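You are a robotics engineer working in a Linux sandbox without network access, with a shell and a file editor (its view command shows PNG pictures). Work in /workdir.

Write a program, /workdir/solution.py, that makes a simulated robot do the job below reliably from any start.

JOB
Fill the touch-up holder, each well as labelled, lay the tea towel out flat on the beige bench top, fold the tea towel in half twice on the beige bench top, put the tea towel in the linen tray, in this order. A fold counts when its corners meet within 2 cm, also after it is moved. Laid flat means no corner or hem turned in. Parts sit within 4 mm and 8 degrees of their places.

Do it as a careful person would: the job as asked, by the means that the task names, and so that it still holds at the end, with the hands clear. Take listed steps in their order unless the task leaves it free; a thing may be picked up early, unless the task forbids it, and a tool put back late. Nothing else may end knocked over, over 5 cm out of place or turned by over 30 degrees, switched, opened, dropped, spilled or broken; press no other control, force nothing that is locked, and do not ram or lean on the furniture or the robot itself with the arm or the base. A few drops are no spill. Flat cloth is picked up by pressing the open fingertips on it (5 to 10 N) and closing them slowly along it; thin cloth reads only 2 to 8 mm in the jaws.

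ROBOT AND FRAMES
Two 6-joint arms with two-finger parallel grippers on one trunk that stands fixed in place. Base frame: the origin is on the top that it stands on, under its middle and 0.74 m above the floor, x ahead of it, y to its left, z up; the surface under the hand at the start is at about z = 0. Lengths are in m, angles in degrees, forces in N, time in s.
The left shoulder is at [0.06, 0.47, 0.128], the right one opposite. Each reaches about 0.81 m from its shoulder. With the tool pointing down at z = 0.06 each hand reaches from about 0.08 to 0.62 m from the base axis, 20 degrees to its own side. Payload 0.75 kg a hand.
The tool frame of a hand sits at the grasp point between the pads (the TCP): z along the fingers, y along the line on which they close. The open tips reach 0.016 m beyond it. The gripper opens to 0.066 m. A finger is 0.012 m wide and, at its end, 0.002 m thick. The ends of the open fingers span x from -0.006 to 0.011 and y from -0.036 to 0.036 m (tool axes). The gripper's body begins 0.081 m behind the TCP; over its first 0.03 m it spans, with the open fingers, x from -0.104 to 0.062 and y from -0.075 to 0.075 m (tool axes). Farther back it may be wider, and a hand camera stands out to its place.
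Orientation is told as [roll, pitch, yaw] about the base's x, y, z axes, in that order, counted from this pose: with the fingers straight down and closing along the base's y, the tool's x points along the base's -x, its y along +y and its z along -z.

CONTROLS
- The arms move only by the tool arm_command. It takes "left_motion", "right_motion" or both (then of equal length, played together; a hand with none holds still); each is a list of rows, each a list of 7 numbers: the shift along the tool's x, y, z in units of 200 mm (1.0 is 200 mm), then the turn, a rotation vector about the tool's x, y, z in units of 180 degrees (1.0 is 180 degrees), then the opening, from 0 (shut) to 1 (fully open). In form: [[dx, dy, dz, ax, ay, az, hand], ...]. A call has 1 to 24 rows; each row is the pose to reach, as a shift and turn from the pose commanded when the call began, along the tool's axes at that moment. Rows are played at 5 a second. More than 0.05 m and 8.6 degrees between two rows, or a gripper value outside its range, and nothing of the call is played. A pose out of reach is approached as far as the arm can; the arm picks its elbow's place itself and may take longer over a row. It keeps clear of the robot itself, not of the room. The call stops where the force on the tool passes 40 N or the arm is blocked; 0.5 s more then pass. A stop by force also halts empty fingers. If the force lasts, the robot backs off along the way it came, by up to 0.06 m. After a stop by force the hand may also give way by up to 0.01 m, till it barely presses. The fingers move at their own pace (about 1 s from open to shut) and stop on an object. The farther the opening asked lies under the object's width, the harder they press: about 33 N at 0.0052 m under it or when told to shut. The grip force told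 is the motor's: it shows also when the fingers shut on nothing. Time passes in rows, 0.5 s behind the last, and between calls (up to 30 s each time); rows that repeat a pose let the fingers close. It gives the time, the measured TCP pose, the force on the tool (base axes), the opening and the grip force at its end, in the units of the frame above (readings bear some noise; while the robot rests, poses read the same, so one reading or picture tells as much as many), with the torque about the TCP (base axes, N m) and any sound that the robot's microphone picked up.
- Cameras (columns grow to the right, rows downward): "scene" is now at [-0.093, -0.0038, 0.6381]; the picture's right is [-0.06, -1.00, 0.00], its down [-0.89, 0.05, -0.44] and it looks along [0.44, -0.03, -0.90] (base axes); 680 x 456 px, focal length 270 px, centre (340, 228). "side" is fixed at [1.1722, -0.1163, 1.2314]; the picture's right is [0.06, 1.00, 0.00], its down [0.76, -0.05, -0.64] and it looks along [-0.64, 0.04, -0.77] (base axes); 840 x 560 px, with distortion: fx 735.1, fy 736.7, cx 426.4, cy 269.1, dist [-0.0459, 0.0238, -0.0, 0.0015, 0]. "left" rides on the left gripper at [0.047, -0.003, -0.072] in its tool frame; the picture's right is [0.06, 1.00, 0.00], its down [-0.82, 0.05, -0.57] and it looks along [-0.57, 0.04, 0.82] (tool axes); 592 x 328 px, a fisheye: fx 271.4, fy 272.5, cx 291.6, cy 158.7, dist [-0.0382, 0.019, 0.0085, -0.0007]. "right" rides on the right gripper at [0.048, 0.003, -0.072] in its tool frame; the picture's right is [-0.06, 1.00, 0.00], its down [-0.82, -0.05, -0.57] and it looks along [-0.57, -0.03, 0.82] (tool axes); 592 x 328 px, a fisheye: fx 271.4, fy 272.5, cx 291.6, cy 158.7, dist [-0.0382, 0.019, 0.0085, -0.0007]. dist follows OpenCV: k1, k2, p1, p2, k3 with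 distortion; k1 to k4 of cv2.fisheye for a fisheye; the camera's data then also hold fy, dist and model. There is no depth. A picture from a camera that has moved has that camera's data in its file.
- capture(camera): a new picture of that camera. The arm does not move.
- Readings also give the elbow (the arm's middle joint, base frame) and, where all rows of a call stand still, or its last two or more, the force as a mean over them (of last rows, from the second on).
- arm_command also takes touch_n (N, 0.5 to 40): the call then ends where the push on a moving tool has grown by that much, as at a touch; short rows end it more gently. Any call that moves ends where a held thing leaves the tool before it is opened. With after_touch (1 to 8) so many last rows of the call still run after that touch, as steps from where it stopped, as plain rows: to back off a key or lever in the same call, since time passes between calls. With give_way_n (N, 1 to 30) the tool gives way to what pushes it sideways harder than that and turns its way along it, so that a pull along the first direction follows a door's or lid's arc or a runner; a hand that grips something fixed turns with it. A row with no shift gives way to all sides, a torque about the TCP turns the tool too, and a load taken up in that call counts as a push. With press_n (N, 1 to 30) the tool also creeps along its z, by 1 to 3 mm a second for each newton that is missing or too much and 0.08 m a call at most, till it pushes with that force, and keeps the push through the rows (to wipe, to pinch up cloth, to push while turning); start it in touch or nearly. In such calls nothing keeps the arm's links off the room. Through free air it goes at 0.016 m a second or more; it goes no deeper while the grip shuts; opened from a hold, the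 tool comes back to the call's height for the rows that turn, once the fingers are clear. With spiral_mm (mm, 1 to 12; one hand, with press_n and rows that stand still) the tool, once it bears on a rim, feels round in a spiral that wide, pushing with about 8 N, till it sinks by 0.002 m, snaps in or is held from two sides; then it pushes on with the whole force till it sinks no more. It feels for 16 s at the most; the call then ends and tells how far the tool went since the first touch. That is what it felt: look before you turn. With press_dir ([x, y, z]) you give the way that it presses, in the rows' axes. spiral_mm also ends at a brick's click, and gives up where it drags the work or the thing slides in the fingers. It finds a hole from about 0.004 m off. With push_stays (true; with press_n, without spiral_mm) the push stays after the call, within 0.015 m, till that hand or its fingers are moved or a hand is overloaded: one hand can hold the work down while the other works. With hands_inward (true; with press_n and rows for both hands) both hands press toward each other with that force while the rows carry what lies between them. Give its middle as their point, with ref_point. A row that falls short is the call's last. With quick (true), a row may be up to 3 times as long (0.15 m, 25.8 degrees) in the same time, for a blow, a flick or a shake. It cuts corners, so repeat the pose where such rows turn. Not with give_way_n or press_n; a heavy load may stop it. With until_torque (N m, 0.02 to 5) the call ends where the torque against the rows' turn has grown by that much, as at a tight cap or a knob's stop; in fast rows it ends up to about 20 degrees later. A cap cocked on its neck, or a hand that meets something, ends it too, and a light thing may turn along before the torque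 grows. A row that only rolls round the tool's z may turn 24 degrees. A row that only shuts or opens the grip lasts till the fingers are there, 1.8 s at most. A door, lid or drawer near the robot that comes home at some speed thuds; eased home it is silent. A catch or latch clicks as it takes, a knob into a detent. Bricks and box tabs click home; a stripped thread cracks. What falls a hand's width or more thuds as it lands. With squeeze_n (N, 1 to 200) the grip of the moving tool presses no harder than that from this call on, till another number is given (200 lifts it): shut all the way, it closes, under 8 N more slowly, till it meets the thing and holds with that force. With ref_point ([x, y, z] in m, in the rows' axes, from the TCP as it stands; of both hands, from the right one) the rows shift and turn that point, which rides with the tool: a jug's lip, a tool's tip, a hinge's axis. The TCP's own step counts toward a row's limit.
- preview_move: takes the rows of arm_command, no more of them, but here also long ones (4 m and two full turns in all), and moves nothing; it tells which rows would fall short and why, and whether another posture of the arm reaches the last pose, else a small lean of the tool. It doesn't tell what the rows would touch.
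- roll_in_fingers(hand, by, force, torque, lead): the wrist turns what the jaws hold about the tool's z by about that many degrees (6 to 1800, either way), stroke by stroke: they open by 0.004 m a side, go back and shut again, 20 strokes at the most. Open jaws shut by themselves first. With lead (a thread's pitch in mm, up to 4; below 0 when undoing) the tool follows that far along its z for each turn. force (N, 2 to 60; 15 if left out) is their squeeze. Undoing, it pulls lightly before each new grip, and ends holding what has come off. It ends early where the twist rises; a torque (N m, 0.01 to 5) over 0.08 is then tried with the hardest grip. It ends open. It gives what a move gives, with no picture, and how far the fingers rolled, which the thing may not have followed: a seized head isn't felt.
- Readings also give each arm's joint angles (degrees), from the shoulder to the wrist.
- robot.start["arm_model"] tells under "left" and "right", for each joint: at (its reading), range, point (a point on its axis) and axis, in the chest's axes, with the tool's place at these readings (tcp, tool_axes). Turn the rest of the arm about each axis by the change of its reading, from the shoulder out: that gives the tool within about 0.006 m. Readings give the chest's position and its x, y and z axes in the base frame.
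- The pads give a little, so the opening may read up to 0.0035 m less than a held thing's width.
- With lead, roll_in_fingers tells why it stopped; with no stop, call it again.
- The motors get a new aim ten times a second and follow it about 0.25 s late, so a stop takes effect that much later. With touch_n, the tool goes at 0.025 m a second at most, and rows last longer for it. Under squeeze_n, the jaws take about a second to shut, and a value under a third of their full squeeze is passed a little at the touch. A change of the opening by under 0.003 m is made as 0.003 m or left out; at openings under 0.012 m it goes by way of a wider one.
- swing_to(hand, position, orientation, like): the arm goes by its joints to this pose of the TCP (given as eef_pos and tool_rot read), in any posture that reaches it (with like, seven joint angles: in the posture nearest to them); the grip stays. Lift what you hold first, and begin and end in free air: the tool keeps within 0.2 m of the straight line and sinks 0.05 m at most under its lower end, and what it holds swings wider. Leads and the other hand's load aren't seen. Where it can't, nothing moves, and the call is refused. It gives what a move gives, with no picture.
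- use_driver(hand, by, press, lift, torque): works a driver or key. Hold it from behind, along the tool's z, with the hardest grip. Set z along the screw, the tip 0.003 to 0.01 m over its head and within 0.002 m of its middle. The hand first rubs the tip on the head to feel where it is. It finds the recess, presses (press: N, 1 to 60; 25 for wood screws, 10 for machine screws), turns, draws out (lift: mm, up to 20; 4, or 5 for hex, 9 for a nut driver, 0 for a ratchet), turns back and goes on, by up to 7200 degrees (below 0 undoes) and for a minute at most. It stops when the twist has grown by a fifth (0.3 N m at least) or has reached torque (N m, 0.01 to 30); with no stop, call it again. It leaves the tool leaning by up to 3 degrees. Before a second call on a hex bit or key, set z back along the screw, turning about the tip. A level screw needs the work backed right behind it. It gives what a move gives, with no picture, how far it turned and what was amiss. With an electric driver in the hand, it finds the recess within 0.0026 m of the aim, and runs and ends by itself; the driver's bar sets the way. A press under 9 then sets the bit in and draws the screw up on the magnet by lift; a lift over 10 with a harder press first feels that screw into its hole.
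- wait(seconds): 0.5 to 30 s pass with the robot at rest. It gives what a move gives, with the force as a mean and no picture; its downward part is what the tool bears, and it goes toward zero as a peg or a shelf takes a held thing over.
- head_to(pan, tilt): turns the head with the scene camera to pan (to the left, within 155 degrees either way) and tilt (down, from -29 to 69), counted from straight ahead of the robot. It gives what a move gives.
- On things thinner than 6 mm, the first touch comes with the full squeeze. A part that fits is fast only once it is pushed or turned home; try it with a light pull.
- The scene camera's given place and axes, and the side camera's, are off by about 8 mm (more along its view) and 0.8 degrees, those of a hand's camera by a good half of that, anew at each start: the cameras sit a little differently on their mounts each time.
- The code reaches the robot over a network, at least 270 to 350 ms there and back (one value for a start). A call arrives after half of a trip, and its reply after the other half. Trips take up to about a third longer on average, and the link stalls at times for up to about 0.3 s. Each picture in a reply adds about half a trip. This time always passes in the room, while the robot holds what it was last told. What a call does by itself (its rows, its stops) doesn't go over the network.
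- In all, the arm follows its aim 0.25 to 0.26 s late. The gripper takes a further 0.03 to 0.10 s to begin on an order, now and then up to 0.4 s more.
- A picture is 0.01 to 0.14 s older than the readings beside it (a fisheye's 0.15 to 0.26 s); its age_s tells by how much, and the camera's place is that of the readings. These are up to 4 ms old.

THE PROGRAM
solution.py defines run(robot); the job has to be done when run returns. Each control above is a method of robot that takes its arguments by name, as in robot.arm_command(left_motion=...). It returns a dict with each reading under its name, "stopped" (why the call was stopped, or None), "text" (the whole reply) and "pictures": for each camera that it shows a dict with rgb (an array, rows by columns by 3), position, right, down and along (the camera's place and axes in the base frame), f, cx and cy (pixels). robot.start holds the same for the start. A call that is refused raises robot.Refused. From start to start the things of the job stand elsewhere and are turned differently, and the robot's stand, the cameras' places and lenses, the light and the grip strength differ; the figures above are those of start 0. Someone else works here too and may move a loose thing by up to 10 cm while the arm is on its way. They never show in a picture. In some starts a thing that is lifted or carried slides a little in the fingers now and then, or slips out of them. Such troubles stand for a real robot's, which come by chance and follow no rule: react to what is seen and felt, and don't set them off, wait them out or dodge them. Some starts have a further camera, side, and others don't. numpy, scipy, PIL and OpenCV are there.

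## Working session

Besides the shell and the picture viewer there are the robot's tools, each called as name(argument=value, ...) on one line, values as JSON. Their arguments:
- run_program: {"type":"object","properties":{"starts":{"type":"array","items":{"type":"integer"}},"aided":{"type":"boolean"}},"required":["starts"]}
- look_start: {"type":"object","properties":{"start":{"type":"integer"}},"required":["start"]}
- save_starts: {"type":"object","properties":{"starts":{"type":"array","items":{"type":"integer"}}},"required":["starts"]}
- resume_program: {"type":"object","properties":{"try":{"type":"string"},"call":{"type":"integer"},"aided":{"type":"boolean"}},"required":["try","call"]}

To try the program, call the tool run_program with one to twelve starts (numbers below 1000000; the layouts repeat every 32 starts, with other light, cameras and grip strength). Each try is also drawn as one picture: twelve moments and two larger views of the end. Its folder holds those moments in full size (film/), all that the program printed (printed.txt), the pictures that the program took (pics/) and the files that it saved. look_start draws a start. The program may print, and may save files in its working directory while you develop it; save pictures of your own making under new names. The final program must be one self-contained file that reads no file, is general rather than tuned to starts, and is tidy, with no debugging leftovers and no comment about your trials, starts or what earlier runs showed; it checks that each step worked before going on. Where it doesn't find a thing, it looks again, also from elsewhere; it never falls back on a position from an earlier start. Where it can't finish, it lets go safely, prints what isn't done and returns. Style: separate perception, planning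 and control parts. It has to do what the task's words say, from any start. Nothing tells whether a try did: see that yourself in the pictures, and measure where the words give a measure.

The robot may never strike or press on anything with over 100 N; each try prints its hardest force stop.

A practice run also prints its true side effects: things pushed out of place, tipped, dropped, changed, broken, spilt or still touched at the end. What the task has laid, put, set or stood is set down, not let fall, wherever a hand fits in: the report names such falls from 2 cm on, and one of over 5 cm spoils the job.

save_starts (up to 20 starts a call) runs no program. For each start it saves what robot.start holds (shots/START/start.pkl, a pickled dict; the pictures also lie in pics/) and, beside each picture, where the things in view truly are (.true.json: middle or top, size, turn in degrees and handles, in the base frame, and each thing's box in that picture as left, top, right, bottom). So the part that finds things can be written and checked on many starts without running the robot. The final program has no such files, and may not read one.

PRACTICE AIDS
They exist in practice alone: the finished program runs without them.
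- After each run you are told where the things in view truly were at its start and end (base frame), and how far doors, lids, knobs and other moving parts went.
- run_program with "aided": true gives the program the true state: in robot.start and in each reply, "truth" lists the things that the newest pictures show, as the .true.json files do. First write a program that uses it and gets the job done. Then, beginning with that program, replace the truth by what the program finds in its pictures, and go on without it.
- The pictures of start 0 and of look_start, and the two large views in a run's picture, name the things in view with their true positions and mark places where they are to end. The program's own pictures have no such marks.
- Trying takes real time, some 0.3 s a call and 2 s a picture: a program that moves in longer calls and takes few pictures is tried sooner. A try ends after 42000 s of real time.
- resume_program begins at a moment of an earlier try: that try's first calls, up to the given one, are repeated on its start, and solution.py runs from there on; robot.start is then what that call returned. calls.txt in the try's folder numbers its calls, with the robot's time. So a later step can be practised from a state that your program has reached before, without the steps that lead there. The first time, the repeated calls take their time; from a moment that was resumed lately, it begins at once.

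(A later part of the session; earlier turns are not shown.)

View /workdir/tmp/a.png

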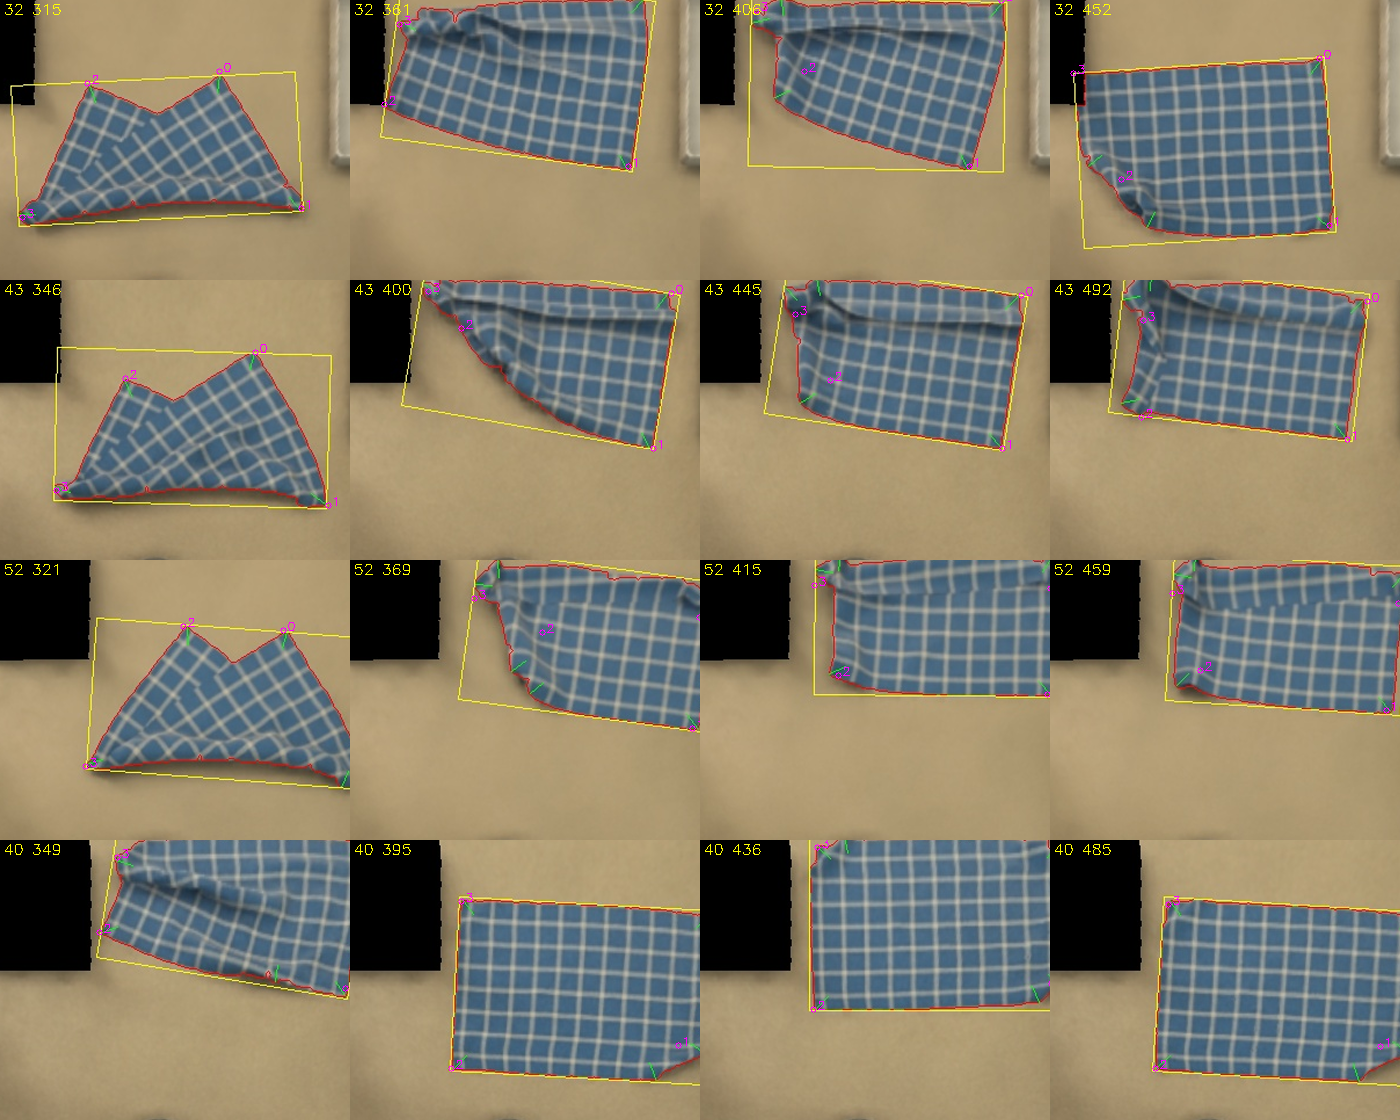

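```bash
cd /workdir && grep -n -i "swab" runs/088_start34/log.txt | cut -c1-330; sed -n 1,150p src/51_fill.py | grep -v "# dev"
```

```text
# ======================================================================================
# The job: filling the holder
# ======================================================================================

class Stock:
    """What is known of where the holder and the containers are."""

    def __init__(self, arms, holder, bench):
        self.arms, self.holder, self.bench = arms, holder, bench
        self.loose, self.seated, self.astray = {}, set(), set()

    def missing(self):
        return [kind for kind in KINDS if kind not in self.seated and kind not in self.loose]

    def seat(self, kind):
        return seat_in(self.holder, kind)

    def obstacles(self, without=None):
        containers = {**self.loose, **{kind: self.seat(kind) for kind in self.seated}}
        containers.pop(without, None)
        return Obstacles(self.arms, self.holder, containers)

    def on_holder(self, points):
        return (np.abs((points[..., :2] - self.holder.p[:2]) @ self.holder.R[:2, :2]) < HOLDER_HALF).all(axis=-1)

    def near_free_well(self, points):
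        wells = np.array([self.seat(kind).p[:2] for kind in KINDS if kind not in self.seated])
        return length(points[..., None, :2] - wells).min(axis=-1) < 0.02

    def in_own_well(self, kind):
        return length(self.loose[kind].p - self.seat(kind).p) < 0.006

    def on_bench(self, points):
        xy = points[..., :2]
        off_robot = (length(xy) > 0.06) & (length(xy - self.arms[0].shoulder[:2]) > 0.10)
        return ~self.on_holder(xy) & off_robot & ((xy < self.bench) & (xy > [-0.09, -0.26])).all(axis=-1)

    def hide_seated(self, view):
        block(view, [part for kind in self.seated for part in container_parts(kind, self.seat(kind))])

    def find(self, view, centre=np.zeros(2), reach=1.0):
        """The containers that a view shows within reach of a place; those gone astray may lie anywhere."""
        def within(area):
            return lambda points: area(points) & (length(points[..., :2] - centre[:2]) < reach)

        self.hide_seated(view)
        candidates = []
        for kind in set(KINDS) - self.seated:
            candidates += container_candidates(view, kind, within(self.on_bench), 0.0, kind in self.astray)
            if kind in self.astray:
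                candidates += container_candidates(view, kind, within(self.on_holder), HOLDER_TOP, True)
                candidates += container_candidates(view, kind, within(self.near_free_well), WELL_FLOOR, False)
        return best_candidates(candidates)

    def survey(self, view):
        """Starts afresh from a picture of the head camera."""
        seen = holder_in_overview(view, self.seated) or self.holder
        if length(seen.p - self.holder.p) > 0.003 or length(turn_between(seen.R, self.holder.R)) > 0.04:
            self.holder = seen
        found = self.find(view)
        self.loose = {kind: pose for kind, (pose, score) in found.items() if score > 0.35}

    def update_near(self, view, point):
        """Notes the containers that a hand camera shows near a point; returns their kinds."""
        noted = set()
        for kind, (pose, score) in self.find(view, point, 0.14).items():
            as_known = kind in self.loose and length(middle_of(kind, pose) - middle_of(kind, self.loose[kind])) < 0.015
            vacant = all(length(pose.p - other.p) > 0.025 for other in self.loose.values())
            if as_known or (vacant and score > 0.45):
                fit = refine_resting(view, kind, pose)
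                if fit.share > (0.4 if as_known else 0.55):
                    self.loose[kind] = right_way_round(view, kind, fit.pose)
                    noted.add(kind)
        return noted

    def track_holder(self, view):
        """Corrects the holder's pose from a hand camera's picture; false if it is not about where it was."""
        self.hide_seated(view)
        camera = camera_against_holder(view, self.holder, [0.002, 0.002, 0.0007, 0.003, 0.003, 0.008],
                                       (5, 3, 2, 1.5), share=0.55)
        if camera is not None:
            R = view.pose.R @ camera.R.T
            self.holder = Pose(view.pose.p - R @ camera.p, R)
        return camera is not None


class Filling:
    """Puts the containers into their wells with the left hand."""

    SEARCH_SPOTS = np.array([(0.25, 0.45), (0.45, 0.52), (0.25, 0.28), (0.06, 0.26), (0.10, 0.10), (0.30, 0.08)])
    TRIES = 6

    def __init__(self, rig, holder, bench):
        self.rig, self.arm, self.kinematics = rig, rig.left, rig.left.kinematics
        self.stock = Stock([arm.kinematics for arm in rig.arms], holder, bench)
        self.kind = self.held = None

    def run(self):
        failures = dict.fromkeys(KINDS, 0)
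        self.look_round()
        while any(failures[kind] < self.TRIES for kind in self.stock.loose):
            kind = self.next_kind(failures)
            try:
                self.handle(kind)
            except Trouble as trouble:
                failures[kind] += 1
                self.stock.astray.add(kind)
                self.empty_hand()
                self.look_round()
        park(self.rig, self.arm)
        if len(self.stock.seated) < len(KINDS):
            raise Trouble("a container was not found or could not be set in its well")

    def undone(self):
        return [f"setting the {kind.name} in its well" for kind in KINDS if kind not in self.stock.seated] + TOWEL_STEPS

    def withdraw(self):
        """Sets down what the hand holds and takes it to the side."""
        with contextlib.suppress(Trouble):
            self.empty_hand()
            park(self.rig, self.arm)

    def handle(self, kind):
        """Takes a container to its well or, if it lies, to where it can stand."""
        self.look_at(kind)
        if self.stock.in_own_well(kind):
            del self.stock.loose[kind]
            return self.check_seated(kind)
        standing = stands(self.stock.loose[kind])
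        self.take(kind)
        if standing:
            setting = self.carry_to_well()
            self.insert(setting.pose.R)
            self.let_go(setting.gap)
            self.check_seated(kind)
        else:
            self.set_aside()
            raise Trouble(f"the {kind.name} has to be taken anew")

    # Finding and choosing

    def look_round(self):
        """Surveys the bench with the head camera, and with the hand's camera while containers are missing."""
        park(self.rig, self.arm)
```

```bash
cd /workdir && sed -n 148,185p src/51_fill.py | cut -c1-200; sed -n 1,400p runs/088_start34/log.txt | awk -F'[][ ]' '$2>=41 && $2<=58' | cut -c1-420; grep -n "def container_candidates" -A48 src/22_see_containers.py | cut -c1-170; ls runs/088_start34/pics | sed -n 18,34p | tr '\n' ' '
```

```text
    def look_round(self):
        """Surveys the bench with the head camera, and with the hand's camera while containers are missing."""
        park(self.rig, self.arm)
        view = self.rig.overview()
        dump('survey', dict(view=view_state(view), holder=tuple(self.stock.holder), bench=self.stock.bench, truth=DEV.get('truth')))  # dev
        self.stock.survey(view)
        self.stock.astray.update(self.stock.missing())
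        for spot in at(self.SEARCH_SPOTS, 0.0):
            if self.stock.missing():
                for pose in calibration_poses(self.kinematics, spot, 1):
                    self.cross_to(pose, gap=FULL_GAP)
                    self.stock.update_near(self.rig.look(self.arm), spot)

    def plan(self, kind):
        obstacles, container = self.stock.obstacles(without=kind), self.stock.loose[kind]
        if stands(container):
            return plan_grasp(self.kinematics, obstacles, kind, container, self.stock.seat(kind))
        return plan_righting(self.kinematics, obstacles, kind, container)

    def next_kind(self, failures):
        """A container that has fallen onto the holder, or else the lowest that the hand has room to take."""
        rooms, loose = {}, self.stock.loose
        for kind in sorted(loose, key=lambda kind: (failures[kind] // 2, loose[kind].p[2] < HOLDER_TOP, kind.height)):
            if failures[kind] < self.TRIES:
                grasp = self.plan(kind)
                room = grasp.clearance if grasp else -1.0
                if room > (0.007 if loose[kind].p[2] < HOLDER_TOP else -0.003):
                    return kind
                rooms[kind] = room - 0.005 * failures[kind]
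        return max(rooms, key=rooms.get)

    # Taking and leaving a container

    def cross_to(self, goal, **options):
        load = container_parts(self.kind, self.held) if self.kind else []
        points = np.vstack([hand_skin(round(max(self.arm.gap, options.get("gap", 0.0)), 3))] + load)
        route = plan_crossing(self.kinematics, self.stock.obstacles(), points, self.arm.pose, goal)
        if self.rig.move(self.arm, *route, rest=1, **options):
[41 68] holder search [0.462 0.282 0.   ] 0.0 0.5375596284866333
[41 68]   holder fit [-1.9 -2.5  4.7] [-0.11 -0.46 -0.91] fits 381 of 444 hold 162.7
[41 68]   holder fit [-2.8 -1.3  3.2] [-0.04 -0.62 -0.02] fits 380 of 444 hold 162.5
[43 70] holder search [0.468 0.282 0.   ] 0.0 0.5385905504226685
[43 70]   holder fit [-2.2  1.5  1.6] [-0.14 -0.07 -0.91] fits 381 of 444 hold 162.8
[43 70] survey polish jar [0.0899 0.2656 0.    ] 0.86 stands
[43 70] survey brush tube [0.0835 0.3326 0.    ] 0.84 stands
[43 70] survey thinner bottle [0.3237 0.1269 0.    ] 0.80 stands
[43 70] survey sanding paste pot [0.0201 0.1955 0.    ] 0.77 stands
[43 70] survey primer pot [0.2062 0.2764 0.    ] 0.57 stands
[43 70] survey cavity paint pot [0.1922 0.1468 0.    ] 0.56 stands
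[43 70] survey cleaner bottle [0.1873 0.0643 0.    ] 0.48 stands
[43 70] survey grease pot [0.3606 0.4147 0.    ] 0.45 stands
[45 74]   near cavity paint pot [0.1722 0.3474 0.    ] 0.75 0.76 False stands
[45 74]   near grease pot [0.3577 0.4091 0.    ] 0.57 0.83 True stands
[49 82]   near primer pot [0.2074 0.2753 0.    ] 0.68 0.76 True stands
[51 85]   near polish jar [0.0942 0.2638 0.    ] 0.86 0.71 True stands
[51 85]   near brush tube [0.0875 0.3322 0.    ] 0.77 0.61 True stands
[51 85]   near sanding paste pot [0.0232 0.1924 0.    ] 0.70 0.85 True stands
[53 89]   near cavity paint pot [0.198  0.1283 0.    ] 0.56 0.52 False stands
[53 89]   near cleaner bottle [0.1919 0.0632 0.    ] 0.49 0.91 True stands
[55 93]   near thinner bottle [0.3253 0.1268 0.    ] 0.77 0.90 True stands
[55 93]   near cleaner bottle [0.19   0.0652 0.    ] 0.66 0.83 True stands
[57 97]   near polish jar [0.0934 0.2644 0.    ] 0.94 0.81 True stands
[57 97]   near primer pot [0.2078 0.2746 0.    ] 0.47 0.80 True stands
[57 97] TAKE polish jar [0.0939 0.2615 0.047 ] clearance 0.024 [  0.   0. -81.]
160:def container_candidates(view, kind, free, level, fallen):
161-    """Scores and poses for the container at each patch of its colour: standing, and lying if it may have fallen."""
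162-    fit = coloured_like(view, kind)
163-    for seed in colour_seeds(view, fit, kind, free):
164-        guesses = [(flat_pose(view.on_level(seed, level + z), z=level), 0.018)
165-                   for z in np.arange(kind.height - 0.008, 0.0, -0.03)]
166-        if fallen:
167-            guesses += [(lying_pose(kind, view.on_level(seed, level + kind.radius), toward), 0.5 * kind.height)
168-                        for toward in np.radians(np.arange(0, 360, 12))]
169-        rough = [search_near(view, fit, kind, guess, reach, 0.003) for guess, reach in guesses]
170-        for pose, _ in sorted(rough, key=lambda found: -found[1])[:4]:
171-            pose, score = search_near(view, fit, kind, pose, 0.004, 0.001)
172-            if free(middle_of(kind, pose)):
173-                yield score * (1.0 if stands(pose) else 0.85), kind, pose
174-
175-
176-def best_candidates(candidates):
177-    """The pose and the score of each kind; no two are given the same place."""
178-    found = {}
179-    for score, kind, pose in sorted(candidates, key=lambda candidate: -candidate[0]):
180-        taken = any(length((middle_of(kind, pose) - middle_of(other, there))[:2]) < 0.8 * (kind.radius + other.radius)
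181-                    for other, (there, _) in found.items())
182-        if score > 0.3 and kind not in found and not taken:
183-            found[kind] = (pose, score)
184-    return found
185-
186-
187-def refine_resting(view, kind, pose):
188-    """A finer fit of a container that stands or lies at about this pose."""
189-    spin = 1e-6 if stands(pose) else 0.1
190-    fit = fit_container(view, kind, pose, np.eye(3), middle_of(kind, pose), [0.003, 0.003, 0.001, 0.003, 0.003, spin])
191-    R = about_z(turn_between(pose.R, fit.pose.R)[2]) @ pose.R
192-    return fit._replace(pose=Pose(at(fit.pose.p, pose.p[2]), R))
193-
194-
195-def ribbing(view, kind, pose):
196-    """How ribbed a lying container looks where its cap should be."""
197-    round_it = heading(relative(pose, view.pose).p) + np.radians(np.arange(-50, 51))
198-    points = np.array([at(kind.radius * direction(round_it), kind.height - z) for z in np.arange(0.004, 0.012, 0.001)])
199-    light = view.sample(view.colour, view.project(placed(pose, points))).mean(axis=(0, 2))
200-    return np.median(np.abs(ndimage.gaussian_filter1d(light, 3.0, order=2)))
201-
202-
203-def right_way_round(view, kind, pose):
204-    """The pose of a container; one that lies and is as white as its band is told end from end by its cap."""
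205-    if stands(pose) or not is_white(kind):
206-        return pose
207-    reverse = lying_pose(kind, middle_of(kind, pose), heading(-pose.R[:, 2]))
208-    log('  ribs', ribbing(view, kind, pose), ribbing(view, kind, reverse))  # dev
016_left.png 018_left.json 018_left.png 021_left.json 021_left.png 023_left.json 023_left.png 026_left.json 026_left.png 030_right.json 030_right.png 032_right.json 032_right.png 035_right.json 035_right.png 037_right.json 037_right.png 
```

```bash
cd /workdir && ls src dev exp && wc -l src/*.py && cat exp/cap.py && cat build.py
```

```text
dev:
L.sh
__pycache__
base.py
both.sh
cam.py
e1.py
e2.py
e3.py
e4.py
ed.py
harness.py
lg.sh
mc.py
mh.py
mm.py
mr.py
ms.py
ms2.py
mv.py
rooms.py
sm.py
sn.py
sol.py
t10.py
t11.py
t12.py
t13.py
t14.py
t15.py
t16.py
t17.py
t18.py
t19.py
t20.py
t21.py
t22.py
t23.py
t30.py
t31.py
t32.py
t40.py
t41.py
t42.py
t43.py
t44.py
t45.py
t50.py
t51.py
t52.py
t53.py
t60.py
t7.py
t70.py
t71.py
t72.py
t73.py
t74.py
t8.py
t80.py
t81.py
t82.py
t83.py
t84.py
t9.py
t90.py
t91.py
t92.py
t93.py
t94.py
t95.py
t_init.py
t_tips.py
t_tray.py
tl.py
util.py

exp:
cap.py
catch1.py
common.py
e1.py
e10.py
e11.py
e12.py
e13.py
e14.py
e15.py
e16.py
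e17.py
e18.py
e19.py
e2.py
e20.py
e21.py
e22.py
e23.py
e24.py
e25.py
e26.py
e27.py
e28.py
e29.py
e3.py
e30.py
e31.py
e32.py
e33.py
e34.py
e35.py
e36.py
e37.py
e38.py
e4.py
e5.py
e6.py
e7.py
e8.py
e9.py
f2.py
f3.py
fr.py
g1.py
h1.py
pv.py
r1.py
r2.py
resume.py
s1.py
strokelib.py
tw.py
tw2.py
tw3.py
tw4.py
tw5.py
tw6.py
tw7.py
tw8.py
tw9.py
var.py

src:
00_head.py
10_geometry.py
20_see_base.py
21_see_holder.py
22_see_containers.py
23_see_towel.py
30_plan.py
31_plan_towel.py
40_control.py
41_control_cloth.py
50_setup.py
51_fill.py
52_towel.py
    34 src/00_head.py
   253 src/10_geometry.py
   228 src/20_see_base.py
   153 src/21_see_holder.py
   252 src/22_see_containers.py
   296 src/23_see_towel.py
   199 src/30_plan.py
   352 src/31_plan_towel.py
   207 src/40_control.py
   211 src/41_control_cloth.py
    91 src/50_setup.py
   340 src/51_fill.py
   554 src/52_towel.py
  3170 total
DEV.update(cap=1000, lenient=True, close=True)
_run=run
def run(robot):
    try: _run(robot)
    except Exception:
        import traceback; log('CRASH',traceback.format_exc()); raise
import sys,glob,re
mode=sys.argv[1] if len(sys.argv)>1 else 'dev'
txt=''.join(open(f).read() for f in sorted(glob.glob('/workdir/src/*.py')))
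if mode=='release':
    txt=''.join(l for l in txt.splitlines(True) if not l.rstrip().endswith('# dev'))
    open('/workdir/solution.py','w').write(txt)
else:
    open('/workdir/dev/sol.py','w').write(txt)
    if mode!='lib':
        if len(sys.argv)>2: txt+='\n\n'+open(sys.argv[2]).read()
        open('/workdir/solution.py','w').write(txt)
compile(txt,'solution.py','exec')
print('built',mode,len(txt.splitlines()),'lines')
```

```bash
cd /workdir && cat src/51_fill.py
```

```text
# ======================================================================================
# The job: filling the holder
# ======================================================================================

class Stock:
    """What is known of where the holder and the containers are."""

    def __init__(self, arms, holder, bench):
        self.arms, self.holder, self.bench = arms, holder, bench
        self.loose, self.seated, self.astray = {}, set(), set()

    def missing(self):
        return [kind for kind in KINDS if kind not in self.seated and kind not in self.loose]

    def seat(self, kind):
        return seat_in(self.holder, kind)

    def obstacles(self, without=None):
        containers = {**self.loose, **{kind: self.seat(kind) for kind in self.seated}}
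        containers.pop(without, None)
        return Obstacles(self.arms, self.holder, containers)

    def on_holder(self, points):
        return (np.abs((points[..., :2] - self.holder.p[:2]) @ self.holder.R[:2, :2]) < HOLDER_HALF).all(axis=-1)

    def near_free_well(self, points):
        wells = np.array([self.seat(kind).p[:2] for kind in KINDS if kind not in self.seated])
        return length(points[..., None, :2] - wells).min(axis=-1) < 0.02

    def in_own_well(self, kind):
        return length(self.loose[kind].p - self.seat(kind).p) < 0.006

    def on_bench(self, points):
        xy = points[..., :2]
        off_robot = (length(xy) > 0.06) & (length(xy - self.arms[0].shoulder[:2]) > 0.10)
        return ~self.on_holder(xy) & off_robot & ((xy < self.bench) & (xy > [-0.09, -0.26])).all(axis=-1)

    def hide_seated(self, view):
        block(view, [part for kind in self.seated for part in container_parts(kind, self.seat(kind))])

    def find(self, view, centre=np.zeros(2), reach=1.0):
        """The containers that a view shows within reach of a place; those gone astray may lie anywhere."""
        def within(area):
            return lambda points: area(points) & (length(points[..., :2] - centre[:2]) < reach)

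        self.hide_seated(view)
        candidates = []
        for kind in set(KINDS) - self.seated:
            candidates += container_candidates(view, kind, within(self.on_bench), 0.0, kind in self.astray)
            if kind in self.astray:
                candidates += container_candidates(view, kind, within(self.on_holder), HOLDER_TOP, True)
                candidates += container_candidates(view, kind, within(self.near_free_well), WELL_FLOOR, False)
        return best_candidates(candidates)

    def survey(self, view):
        """Starts afresh from a picture of the head camera."""
        seen = holder_in_overview(view, self.seated) or self.holder
        if length(seen.p - self.holder.p) > 0.003 or length(turn_between(seen.R, self.holder.R)) > 0.04:
            self.holder = seen
        found = self.find(view)
        for kind, (pose, score) in found.items(): log('survey', kind.name, pose.p, '%.2f' % score, 'stands' if stands(pose) else np.degrees(heading(pose.R[:, 2])))  # dev
        self.loose = {kind: pose for kind, (pose, score) in found.items() if score > 0.35}

    def update_near(self, view, point):
        """Notes the containers that a hand camera shows near a point; returns their kinds."""
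        noted = set()
        for kind, (pose, score) in self.find(view, point, 0.14).items():
            as_known = kind in self.loose and length(middle_of(kind, pose) - middle_of(kind, self.loose[kind])) < 0.015
            vacant = all(length(pose.p - other.p) > 0.025 for other in self.loose.values())
            if as_known or (vacant and score > 0.45):
                fit = refine_resting(view, kind, pose)
                log('  near', kind.name, fit.pose.p, '%.2f %.2f' % (score, fit.share), as_known, 'stands' if stands(pose) else np.degrees(heading(fit.pose.R[:, 2])))  # dev
                if fit.share > (0.4 if as_known else 0.55):
                    self.loose[kind] = right_way_round(view, kind, fit.pose)
                    noted.add(kind)
        return noted

    def track_holder(self, view):
        """Corrects the holder's pose from a hand camera's picture; false if it is not about where it was."""
        self.hide_seated(view)
        camera = camera_against_holder(view, self.holder, [0.002, 0.002, 0.0007, 0.003, 0.003, 0.008],
                                       (5, 3, 2, 1.5), share=0.55)
        show_edges('holder', view)  # dev
        if camera is not None:
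            R = view.pose.R @ camera.R.T
            self.holder = Pose(view.pose.p - R @ camera.p, R)
        return camera is not None


class Filling:
    """Puts the containers into their wells with the left hand."""

    SEARCH_SPOTS = np.array([(0.25, 0.45), (0.45, 0.52), (0.25, 0.28), (0.06, 0.26), (0.10, 0.10), (0.30, 0.08)])
    TRIES = 6

    def __init__(self, rig, holder, bench):
        self.rig, self.arm, self.kinematics = rig, rig.left, rig.left.kinematics
        self.stock = Stock([arm.kinematics for arm in rig.arms], holder, bench)
        self.kind = self.held = None

    def run(self):
        failures = dict.fromkeys(KINDS, 0)
        self.look_round()
        while any(failures[kind] < self.TRIES for kind in self.stock.loose):
            kind = self.next_kind(failures)
            try:
                self.handle(kind)
            except Trouble as trouble:
                log('TROUBLE', trouble, DEV.get('truth', {}).get(kind.name))  # dev
                failures[kind] += 1
                self.stock.astray.add(kind)
                self.empty_hand()
                self.look_round()
        park(self.rig, self.arm)
        if len(self.stock.seated) < len(KINDS):
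            raise Trouble("a container was not found or could not be set in its well")

    def undone(self):
        return [f"setting the {kind.name} in its well" for kind in KINDS if kind not in self.stock.seated] + TOWEL_STEPS

    def withdraw(self):
        """Sets down what the hand holds and takes it to the side."""
        with contextlib.suppress(Trouble):
            self.empty_hand()
            park(self.rig, self.arm)

    def handle(self, kind):
        """Takes a container to its well or, if it lies, to where it can stand."""
        self.look_at(kind)
        if self.stock.in_own_well(kind):
            del self.stock.loose[kind]
            return self.check_seated(kind)
        standing = stands(self.stock.loose[kind])
        self.take(kind)
        if standing:
            setting = self.carry_to_well()
            self.insert(setting.pose.R)
            self.let_go(setting.gap)
            self.check_seated(kind)
        else:
            self.set_aside()
            raise Trouble(f"the {kind.name} has to be taken anew")

    # Finding and choosing

    def look_round(self):
        """Surveys the bench with the head camera, and with the hand's camera while containers are missing."""
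        park(self.rig, self.arm)
        view = self.rig.overview()
        dump('survey', dict(view=view_state(view), holder=tuple(self.stock.holder), bench=self.stock.bench, truth=DEV.get('truth')))  # dev
        self.stock.survey(view)
        self.stock.astray.update(self.stock.missing())
        for spot in at(self.SEARCH_SPOTS, 0.0):
            if self.stock.missing():
                for pose in calibration_poses(self.kinematics, spot, 1):
                    self.cross_to(pose, gap=FULL_GAP)
                    self.stock.update_near(self.rig.look(self.arm), spot)

    def plan(self, kind):
        obstacles, container = self.stock.obstacles(without=kind), self.stock.loose[kind]
        if stands(container):
            return plan_grasp(self.kinematics, obstacles, kind, container, self.stock.seat(kind))
        return plan_righting(self.kinematics, obstacles, kind, container)

    def next_kind(self, failures):
        """A container that has fallen onto the holder, or else the lowest that the hand has room to take."""
        rooms, loose = {}, self.stock.loose
        for kind in sorted(loose, key=lambda kind: (failures[kind] // 2, loose[kind].p[2] < HOLDER_TOP, kind.height)):
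            if failures[kind] < self.TRIES:
                grasp = self.plan(kind)
                room = grasp.clearance if grasp else -1.0
                if room > (0.007 if loose[kind].p[2] < HOLDER_TOP else -0.003):
                    return kind
                rooms[kind] = room - 0.005 * failures[kind]
        return max(rooms, key=rooms.get)

    # Taking and leaving a container

    def cross_to(self, goal, **options):
        load = container_parts(self.kind, self.held) if self.kind else []
        points = np.vstack([hand_skin(round(max(self.arm.gap, options.get("gap", 0.0)), 3))] + load)
        route = plan_crossing(self.kinematics, self.stock.obstacles(), points, self.arm.pose, goal)
        if self.rig.move(self.arm, *route, rest=1, **options):
            raise Trouble("the arm was stopped on its way")
        self.rig.regain_command(self.arm)

    def look_at(self, kind):
        """Looks at the container from above, and again while it is not where it was thought to be."""
        for _ in range(3):
            grasp, before = self.plan(kind), self.stock.loose[kind]
            if grasp is None:
                raise Trouble(f"the {kind.name} is out of reach")
            self.cross_to(raised(grasp.pose, 0.16), gap=FULL_GAP)
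            if kind not in self.stock.update_near(self.rig.look(self.arm), before.p):
                break
            if length(self.stock.loose[kind].p - before.p) < 0.015:
                return
        raise Trouble(f"the {kind.name} is not where it was")

    def take(self, kind):
        rig, arm, known = self.rig, self.arm, self.stock.loose[kind]
        grasp = self.plan(kind)
        if grasp is None or grasp.clearance < -0.005:
            raise Trouble(f"there is no room to take the {kind.name}")
        log('TAKE', kind.name, grasp.pose.p, 'clearance %.3f' % grasp.clearance, np.degrees(turn_between(FINGERS_DOWN, grasp.pose.R)).round())  # dev
        top = np.vstack(container_parts(kind, known))[:, 2].max()
        over = raised(grasp.pose, top + TIP_LENGTH + 0.014)
        if length(turn_between(arm.aim.R, over.R)) > 0.5:
            self.cross_to(raised(over, 0.16))
        rig.move(arm, raised(over, max(arm.aim.p[2], over.p[2] + 0.025)), gap=grasp.gap)
        rig.move(arm, over, speed=0.1)
        view = rig.look(arm)
        container, score = search_near(view, coloured_like(view, kind), kind, known, 0.005, 0.001)
        container, share, _ = refine_resting(view, kind, container)
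        log('  over', (container.p - known.p) * 1000, '%.2f %.2f' % (score, share)); show_edges('over', view)  # dev
        if score < 0.25:
            raise Trouble(f"the {kind.name} is not where it was")
        goal = compose(container, relative(known, grasp.pose))
        rig.home_in(arm, raised(goal, over.p[2] - 0.008), speed=0.06)
        if not rig.home_in(arm, goal, touch_n=9) and arm.pose.p[2] > goal.p[2] + 0.003:
            rig.home_in(arm, goal, touch_n=9)
        log('  at grasp', (arm.pose.p - goal.p) * 1000)  # dev
        if arm.pose.p[2] > goal.p[2] + 0.008:
            raise Trouble(f"the fingers met something on the way to the {kind.name}")
        rig.grip([arm], 0.0, squeeze_n=200)
        held = relative(arm.pose, container)
        self.check_grip(kind)
        self.kind, self.held = kind, Pose(held.p * [1, 0, 1], held.R)
        del self.stock.loose[kind]
        rig.shift(arm, 0.045 * UP, speed=0.12, rest=1)
        self.look_in_hand()

    def check_grip(self, kind):
        if not -0.005 < self.arm.gap - 2 * kind.radius < 0.003:
            self.kind = None
            raise Trouble(f"the {kind.name} is not in the fingers")

    def look_in_hand(self):
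        """Notes how the container now sits in the fingers; returns the picture."""
        view = self.rig.look(self.arm)
        self.check_grip(self.kind)
        self.held = find_held(view, self.kind, self.arm.pose, self.held) or self.held
        block(view, container_parts(self.kind, compose(self.arm.pose, self.held)))
        return view

    def let_go(self, gap):
        self.rig.grip([self.arm], gap)
        self.kind = None
        self.rig.shift(self.arm, 0.085 * UP, speed=0.1, rest=1)

    def set_aside(self):
        """Leaves the held container on a free part of the bench."""
        setting = plan_setting_aside(self.kinematics, self.stock.obstacles(), self.kind, self.held)
        if setting is None:
            raise Trouble(f"there is no place for the {self.kind.name}")
        goal = setting.pose
        self.cross_to(raised(goal, goal.p[2] + 0.07))
        self.rig.move(self.arm, raised(goal, goal.p[2] + 0.03), speed=0.1)
        self.rig.home_in(self.arm, raised(goal, goal.p[2] - 0.015), touch_n=4)
        self.let_go(setting.gap)

    def empty_hand(self):
        if self.kind is not None and self.arm.gap > 0.01:
            self.set_aside()
        elif self.arm.told_gap == 0:
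            self.let_go(min(self.arm.gap + 0.012, FULL_GAP))
        self.kind = None

    # Setting a container into its well

    def carry_to_well(self):
        """Brings the container over its well; returns the plan for setting it."""
        stock, kind = self.stock, self.kind
        for _ in range(3):
            setting = plan_setting(self.kinematics, stock.obstacles(), kind, self.held, stock.seat(kind).p)
            if setting is None:
                raise Trouble(f"the well of the {kind.name} is out of reach")
            self.cross_to(raised(setting.pose, setting.pose.p[2] + 0.07))
            if stock.track_holder(self.look_in_hand()):
                return setting
            park(self.rig, self.arm)
            stock.survey(self.rig.overview())
            stock.loose.pop(kind, None)
        raise Trouble("the holder is not where it was")

    def hover(self, R, height, shift=0.0):
        """The tool pose that holds the container over its well, its bottom at a height over the holder."""
        return tool_for(self.held, placed(self.stock.holder, at(WELLS[self.kind], HOLDER_TOP + height)) + shift, R)

    def offset(self):
        """Where the container's bottom is from the middle of its well's mouth."""
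        return compose(self.arm.pose, self.held).p - placed(self.stock.holder, at(WELLS[self.kind], HOLDER_TOP))

    def line_up(self, R):
        """Brings the bottom to just over the well, always by the same approach so that the joints trail alike."""
        aside = 0.006 * at(left_of(direction(self.kinematics.azimuth(self.arm.pose.p))), 0.0)
        shift, height = np.zeros(3), 0.012
        for attempt in range(5):
            self.rig.move(self.arm, self.hover(R, 0.05, shift + aside), self.hover(R, 0.025, shift),
                          self.hover(R, height, shift), speed=0.08, rest=1)
            if attempt == 0 and not self.stock.track_holder(self.look_in_hand()):
                raise Trouble("the holder is not where it was")
            offset = self.offset()
            log('  line', (offset * 1000).round(1))  # dev
            if length(offset[:2]) < 0.0008 + 0.0002 * attempt:
                break
            shift, height = shift - 0.7 / (1 + 0.4 * attempt) * (offset - height * UP), 0.007

    def insert(self, R):
        rig, arm = self.rig, self.arm
        depth = HOLDER_TOP - WELL_FLOOR
        for attempt in range(4):
            self.line_up(R)
            rig.shift(arm, -(self.offset()[2] + depth + 0.006) * UP, touch_n=7)
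            log('  down', (self.offset() * 1000).round(1), arm.force)  # dev
            if attempt and self.offset()[2] > -0.0015:
                rig.grip([arm], 0.0, rows=2, press_n=6, spiral_mm=2, press_dir=arm.down)
                log('  spiral', (self.offset() * 1000).round(1), arm.force)  # dev
            for _ in range(2):
                if 0.005 - depth < self.offset()[2] < -0.0015:
                    rig.home_in(arm, self.hover(R, -depth - 0.006), touch_n=12)
                    log('  on down', (self.offset() * 1000).round(1), arm.force)  # dev
            self.check_grip(self.kind)
            if self.offset()[2] < 0.009 - depth:
                return
            rig.shift(arm, 0.06 * UP, speed=0.08)
            rig.regain_command(arm)
        raise Trouble(f"the {self.kind.name} does not go into its well")

    def check_seated(self, kind):
        """Looks whether the container fits the floor of its well better than the holder's top."""
        view, seat = self.rig.look(self.arm), self.stock.seat(kind)
        fit = coloured_like(view, kind)
        inside, on_top = (search_near(view, fit, kind, raised(seat, z), 0.004, 0.001)[1] for z in (seat.p[2], HOLDER_TOP))
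        log('  seated %.2f %.2f' % (inside, on_top))  # dev
        if inside < max(0.25, 0.8 * on_top):
            raise Trouble(f"the {kind.name} is not in its well")
        self.stock.seated.add(kind)
```

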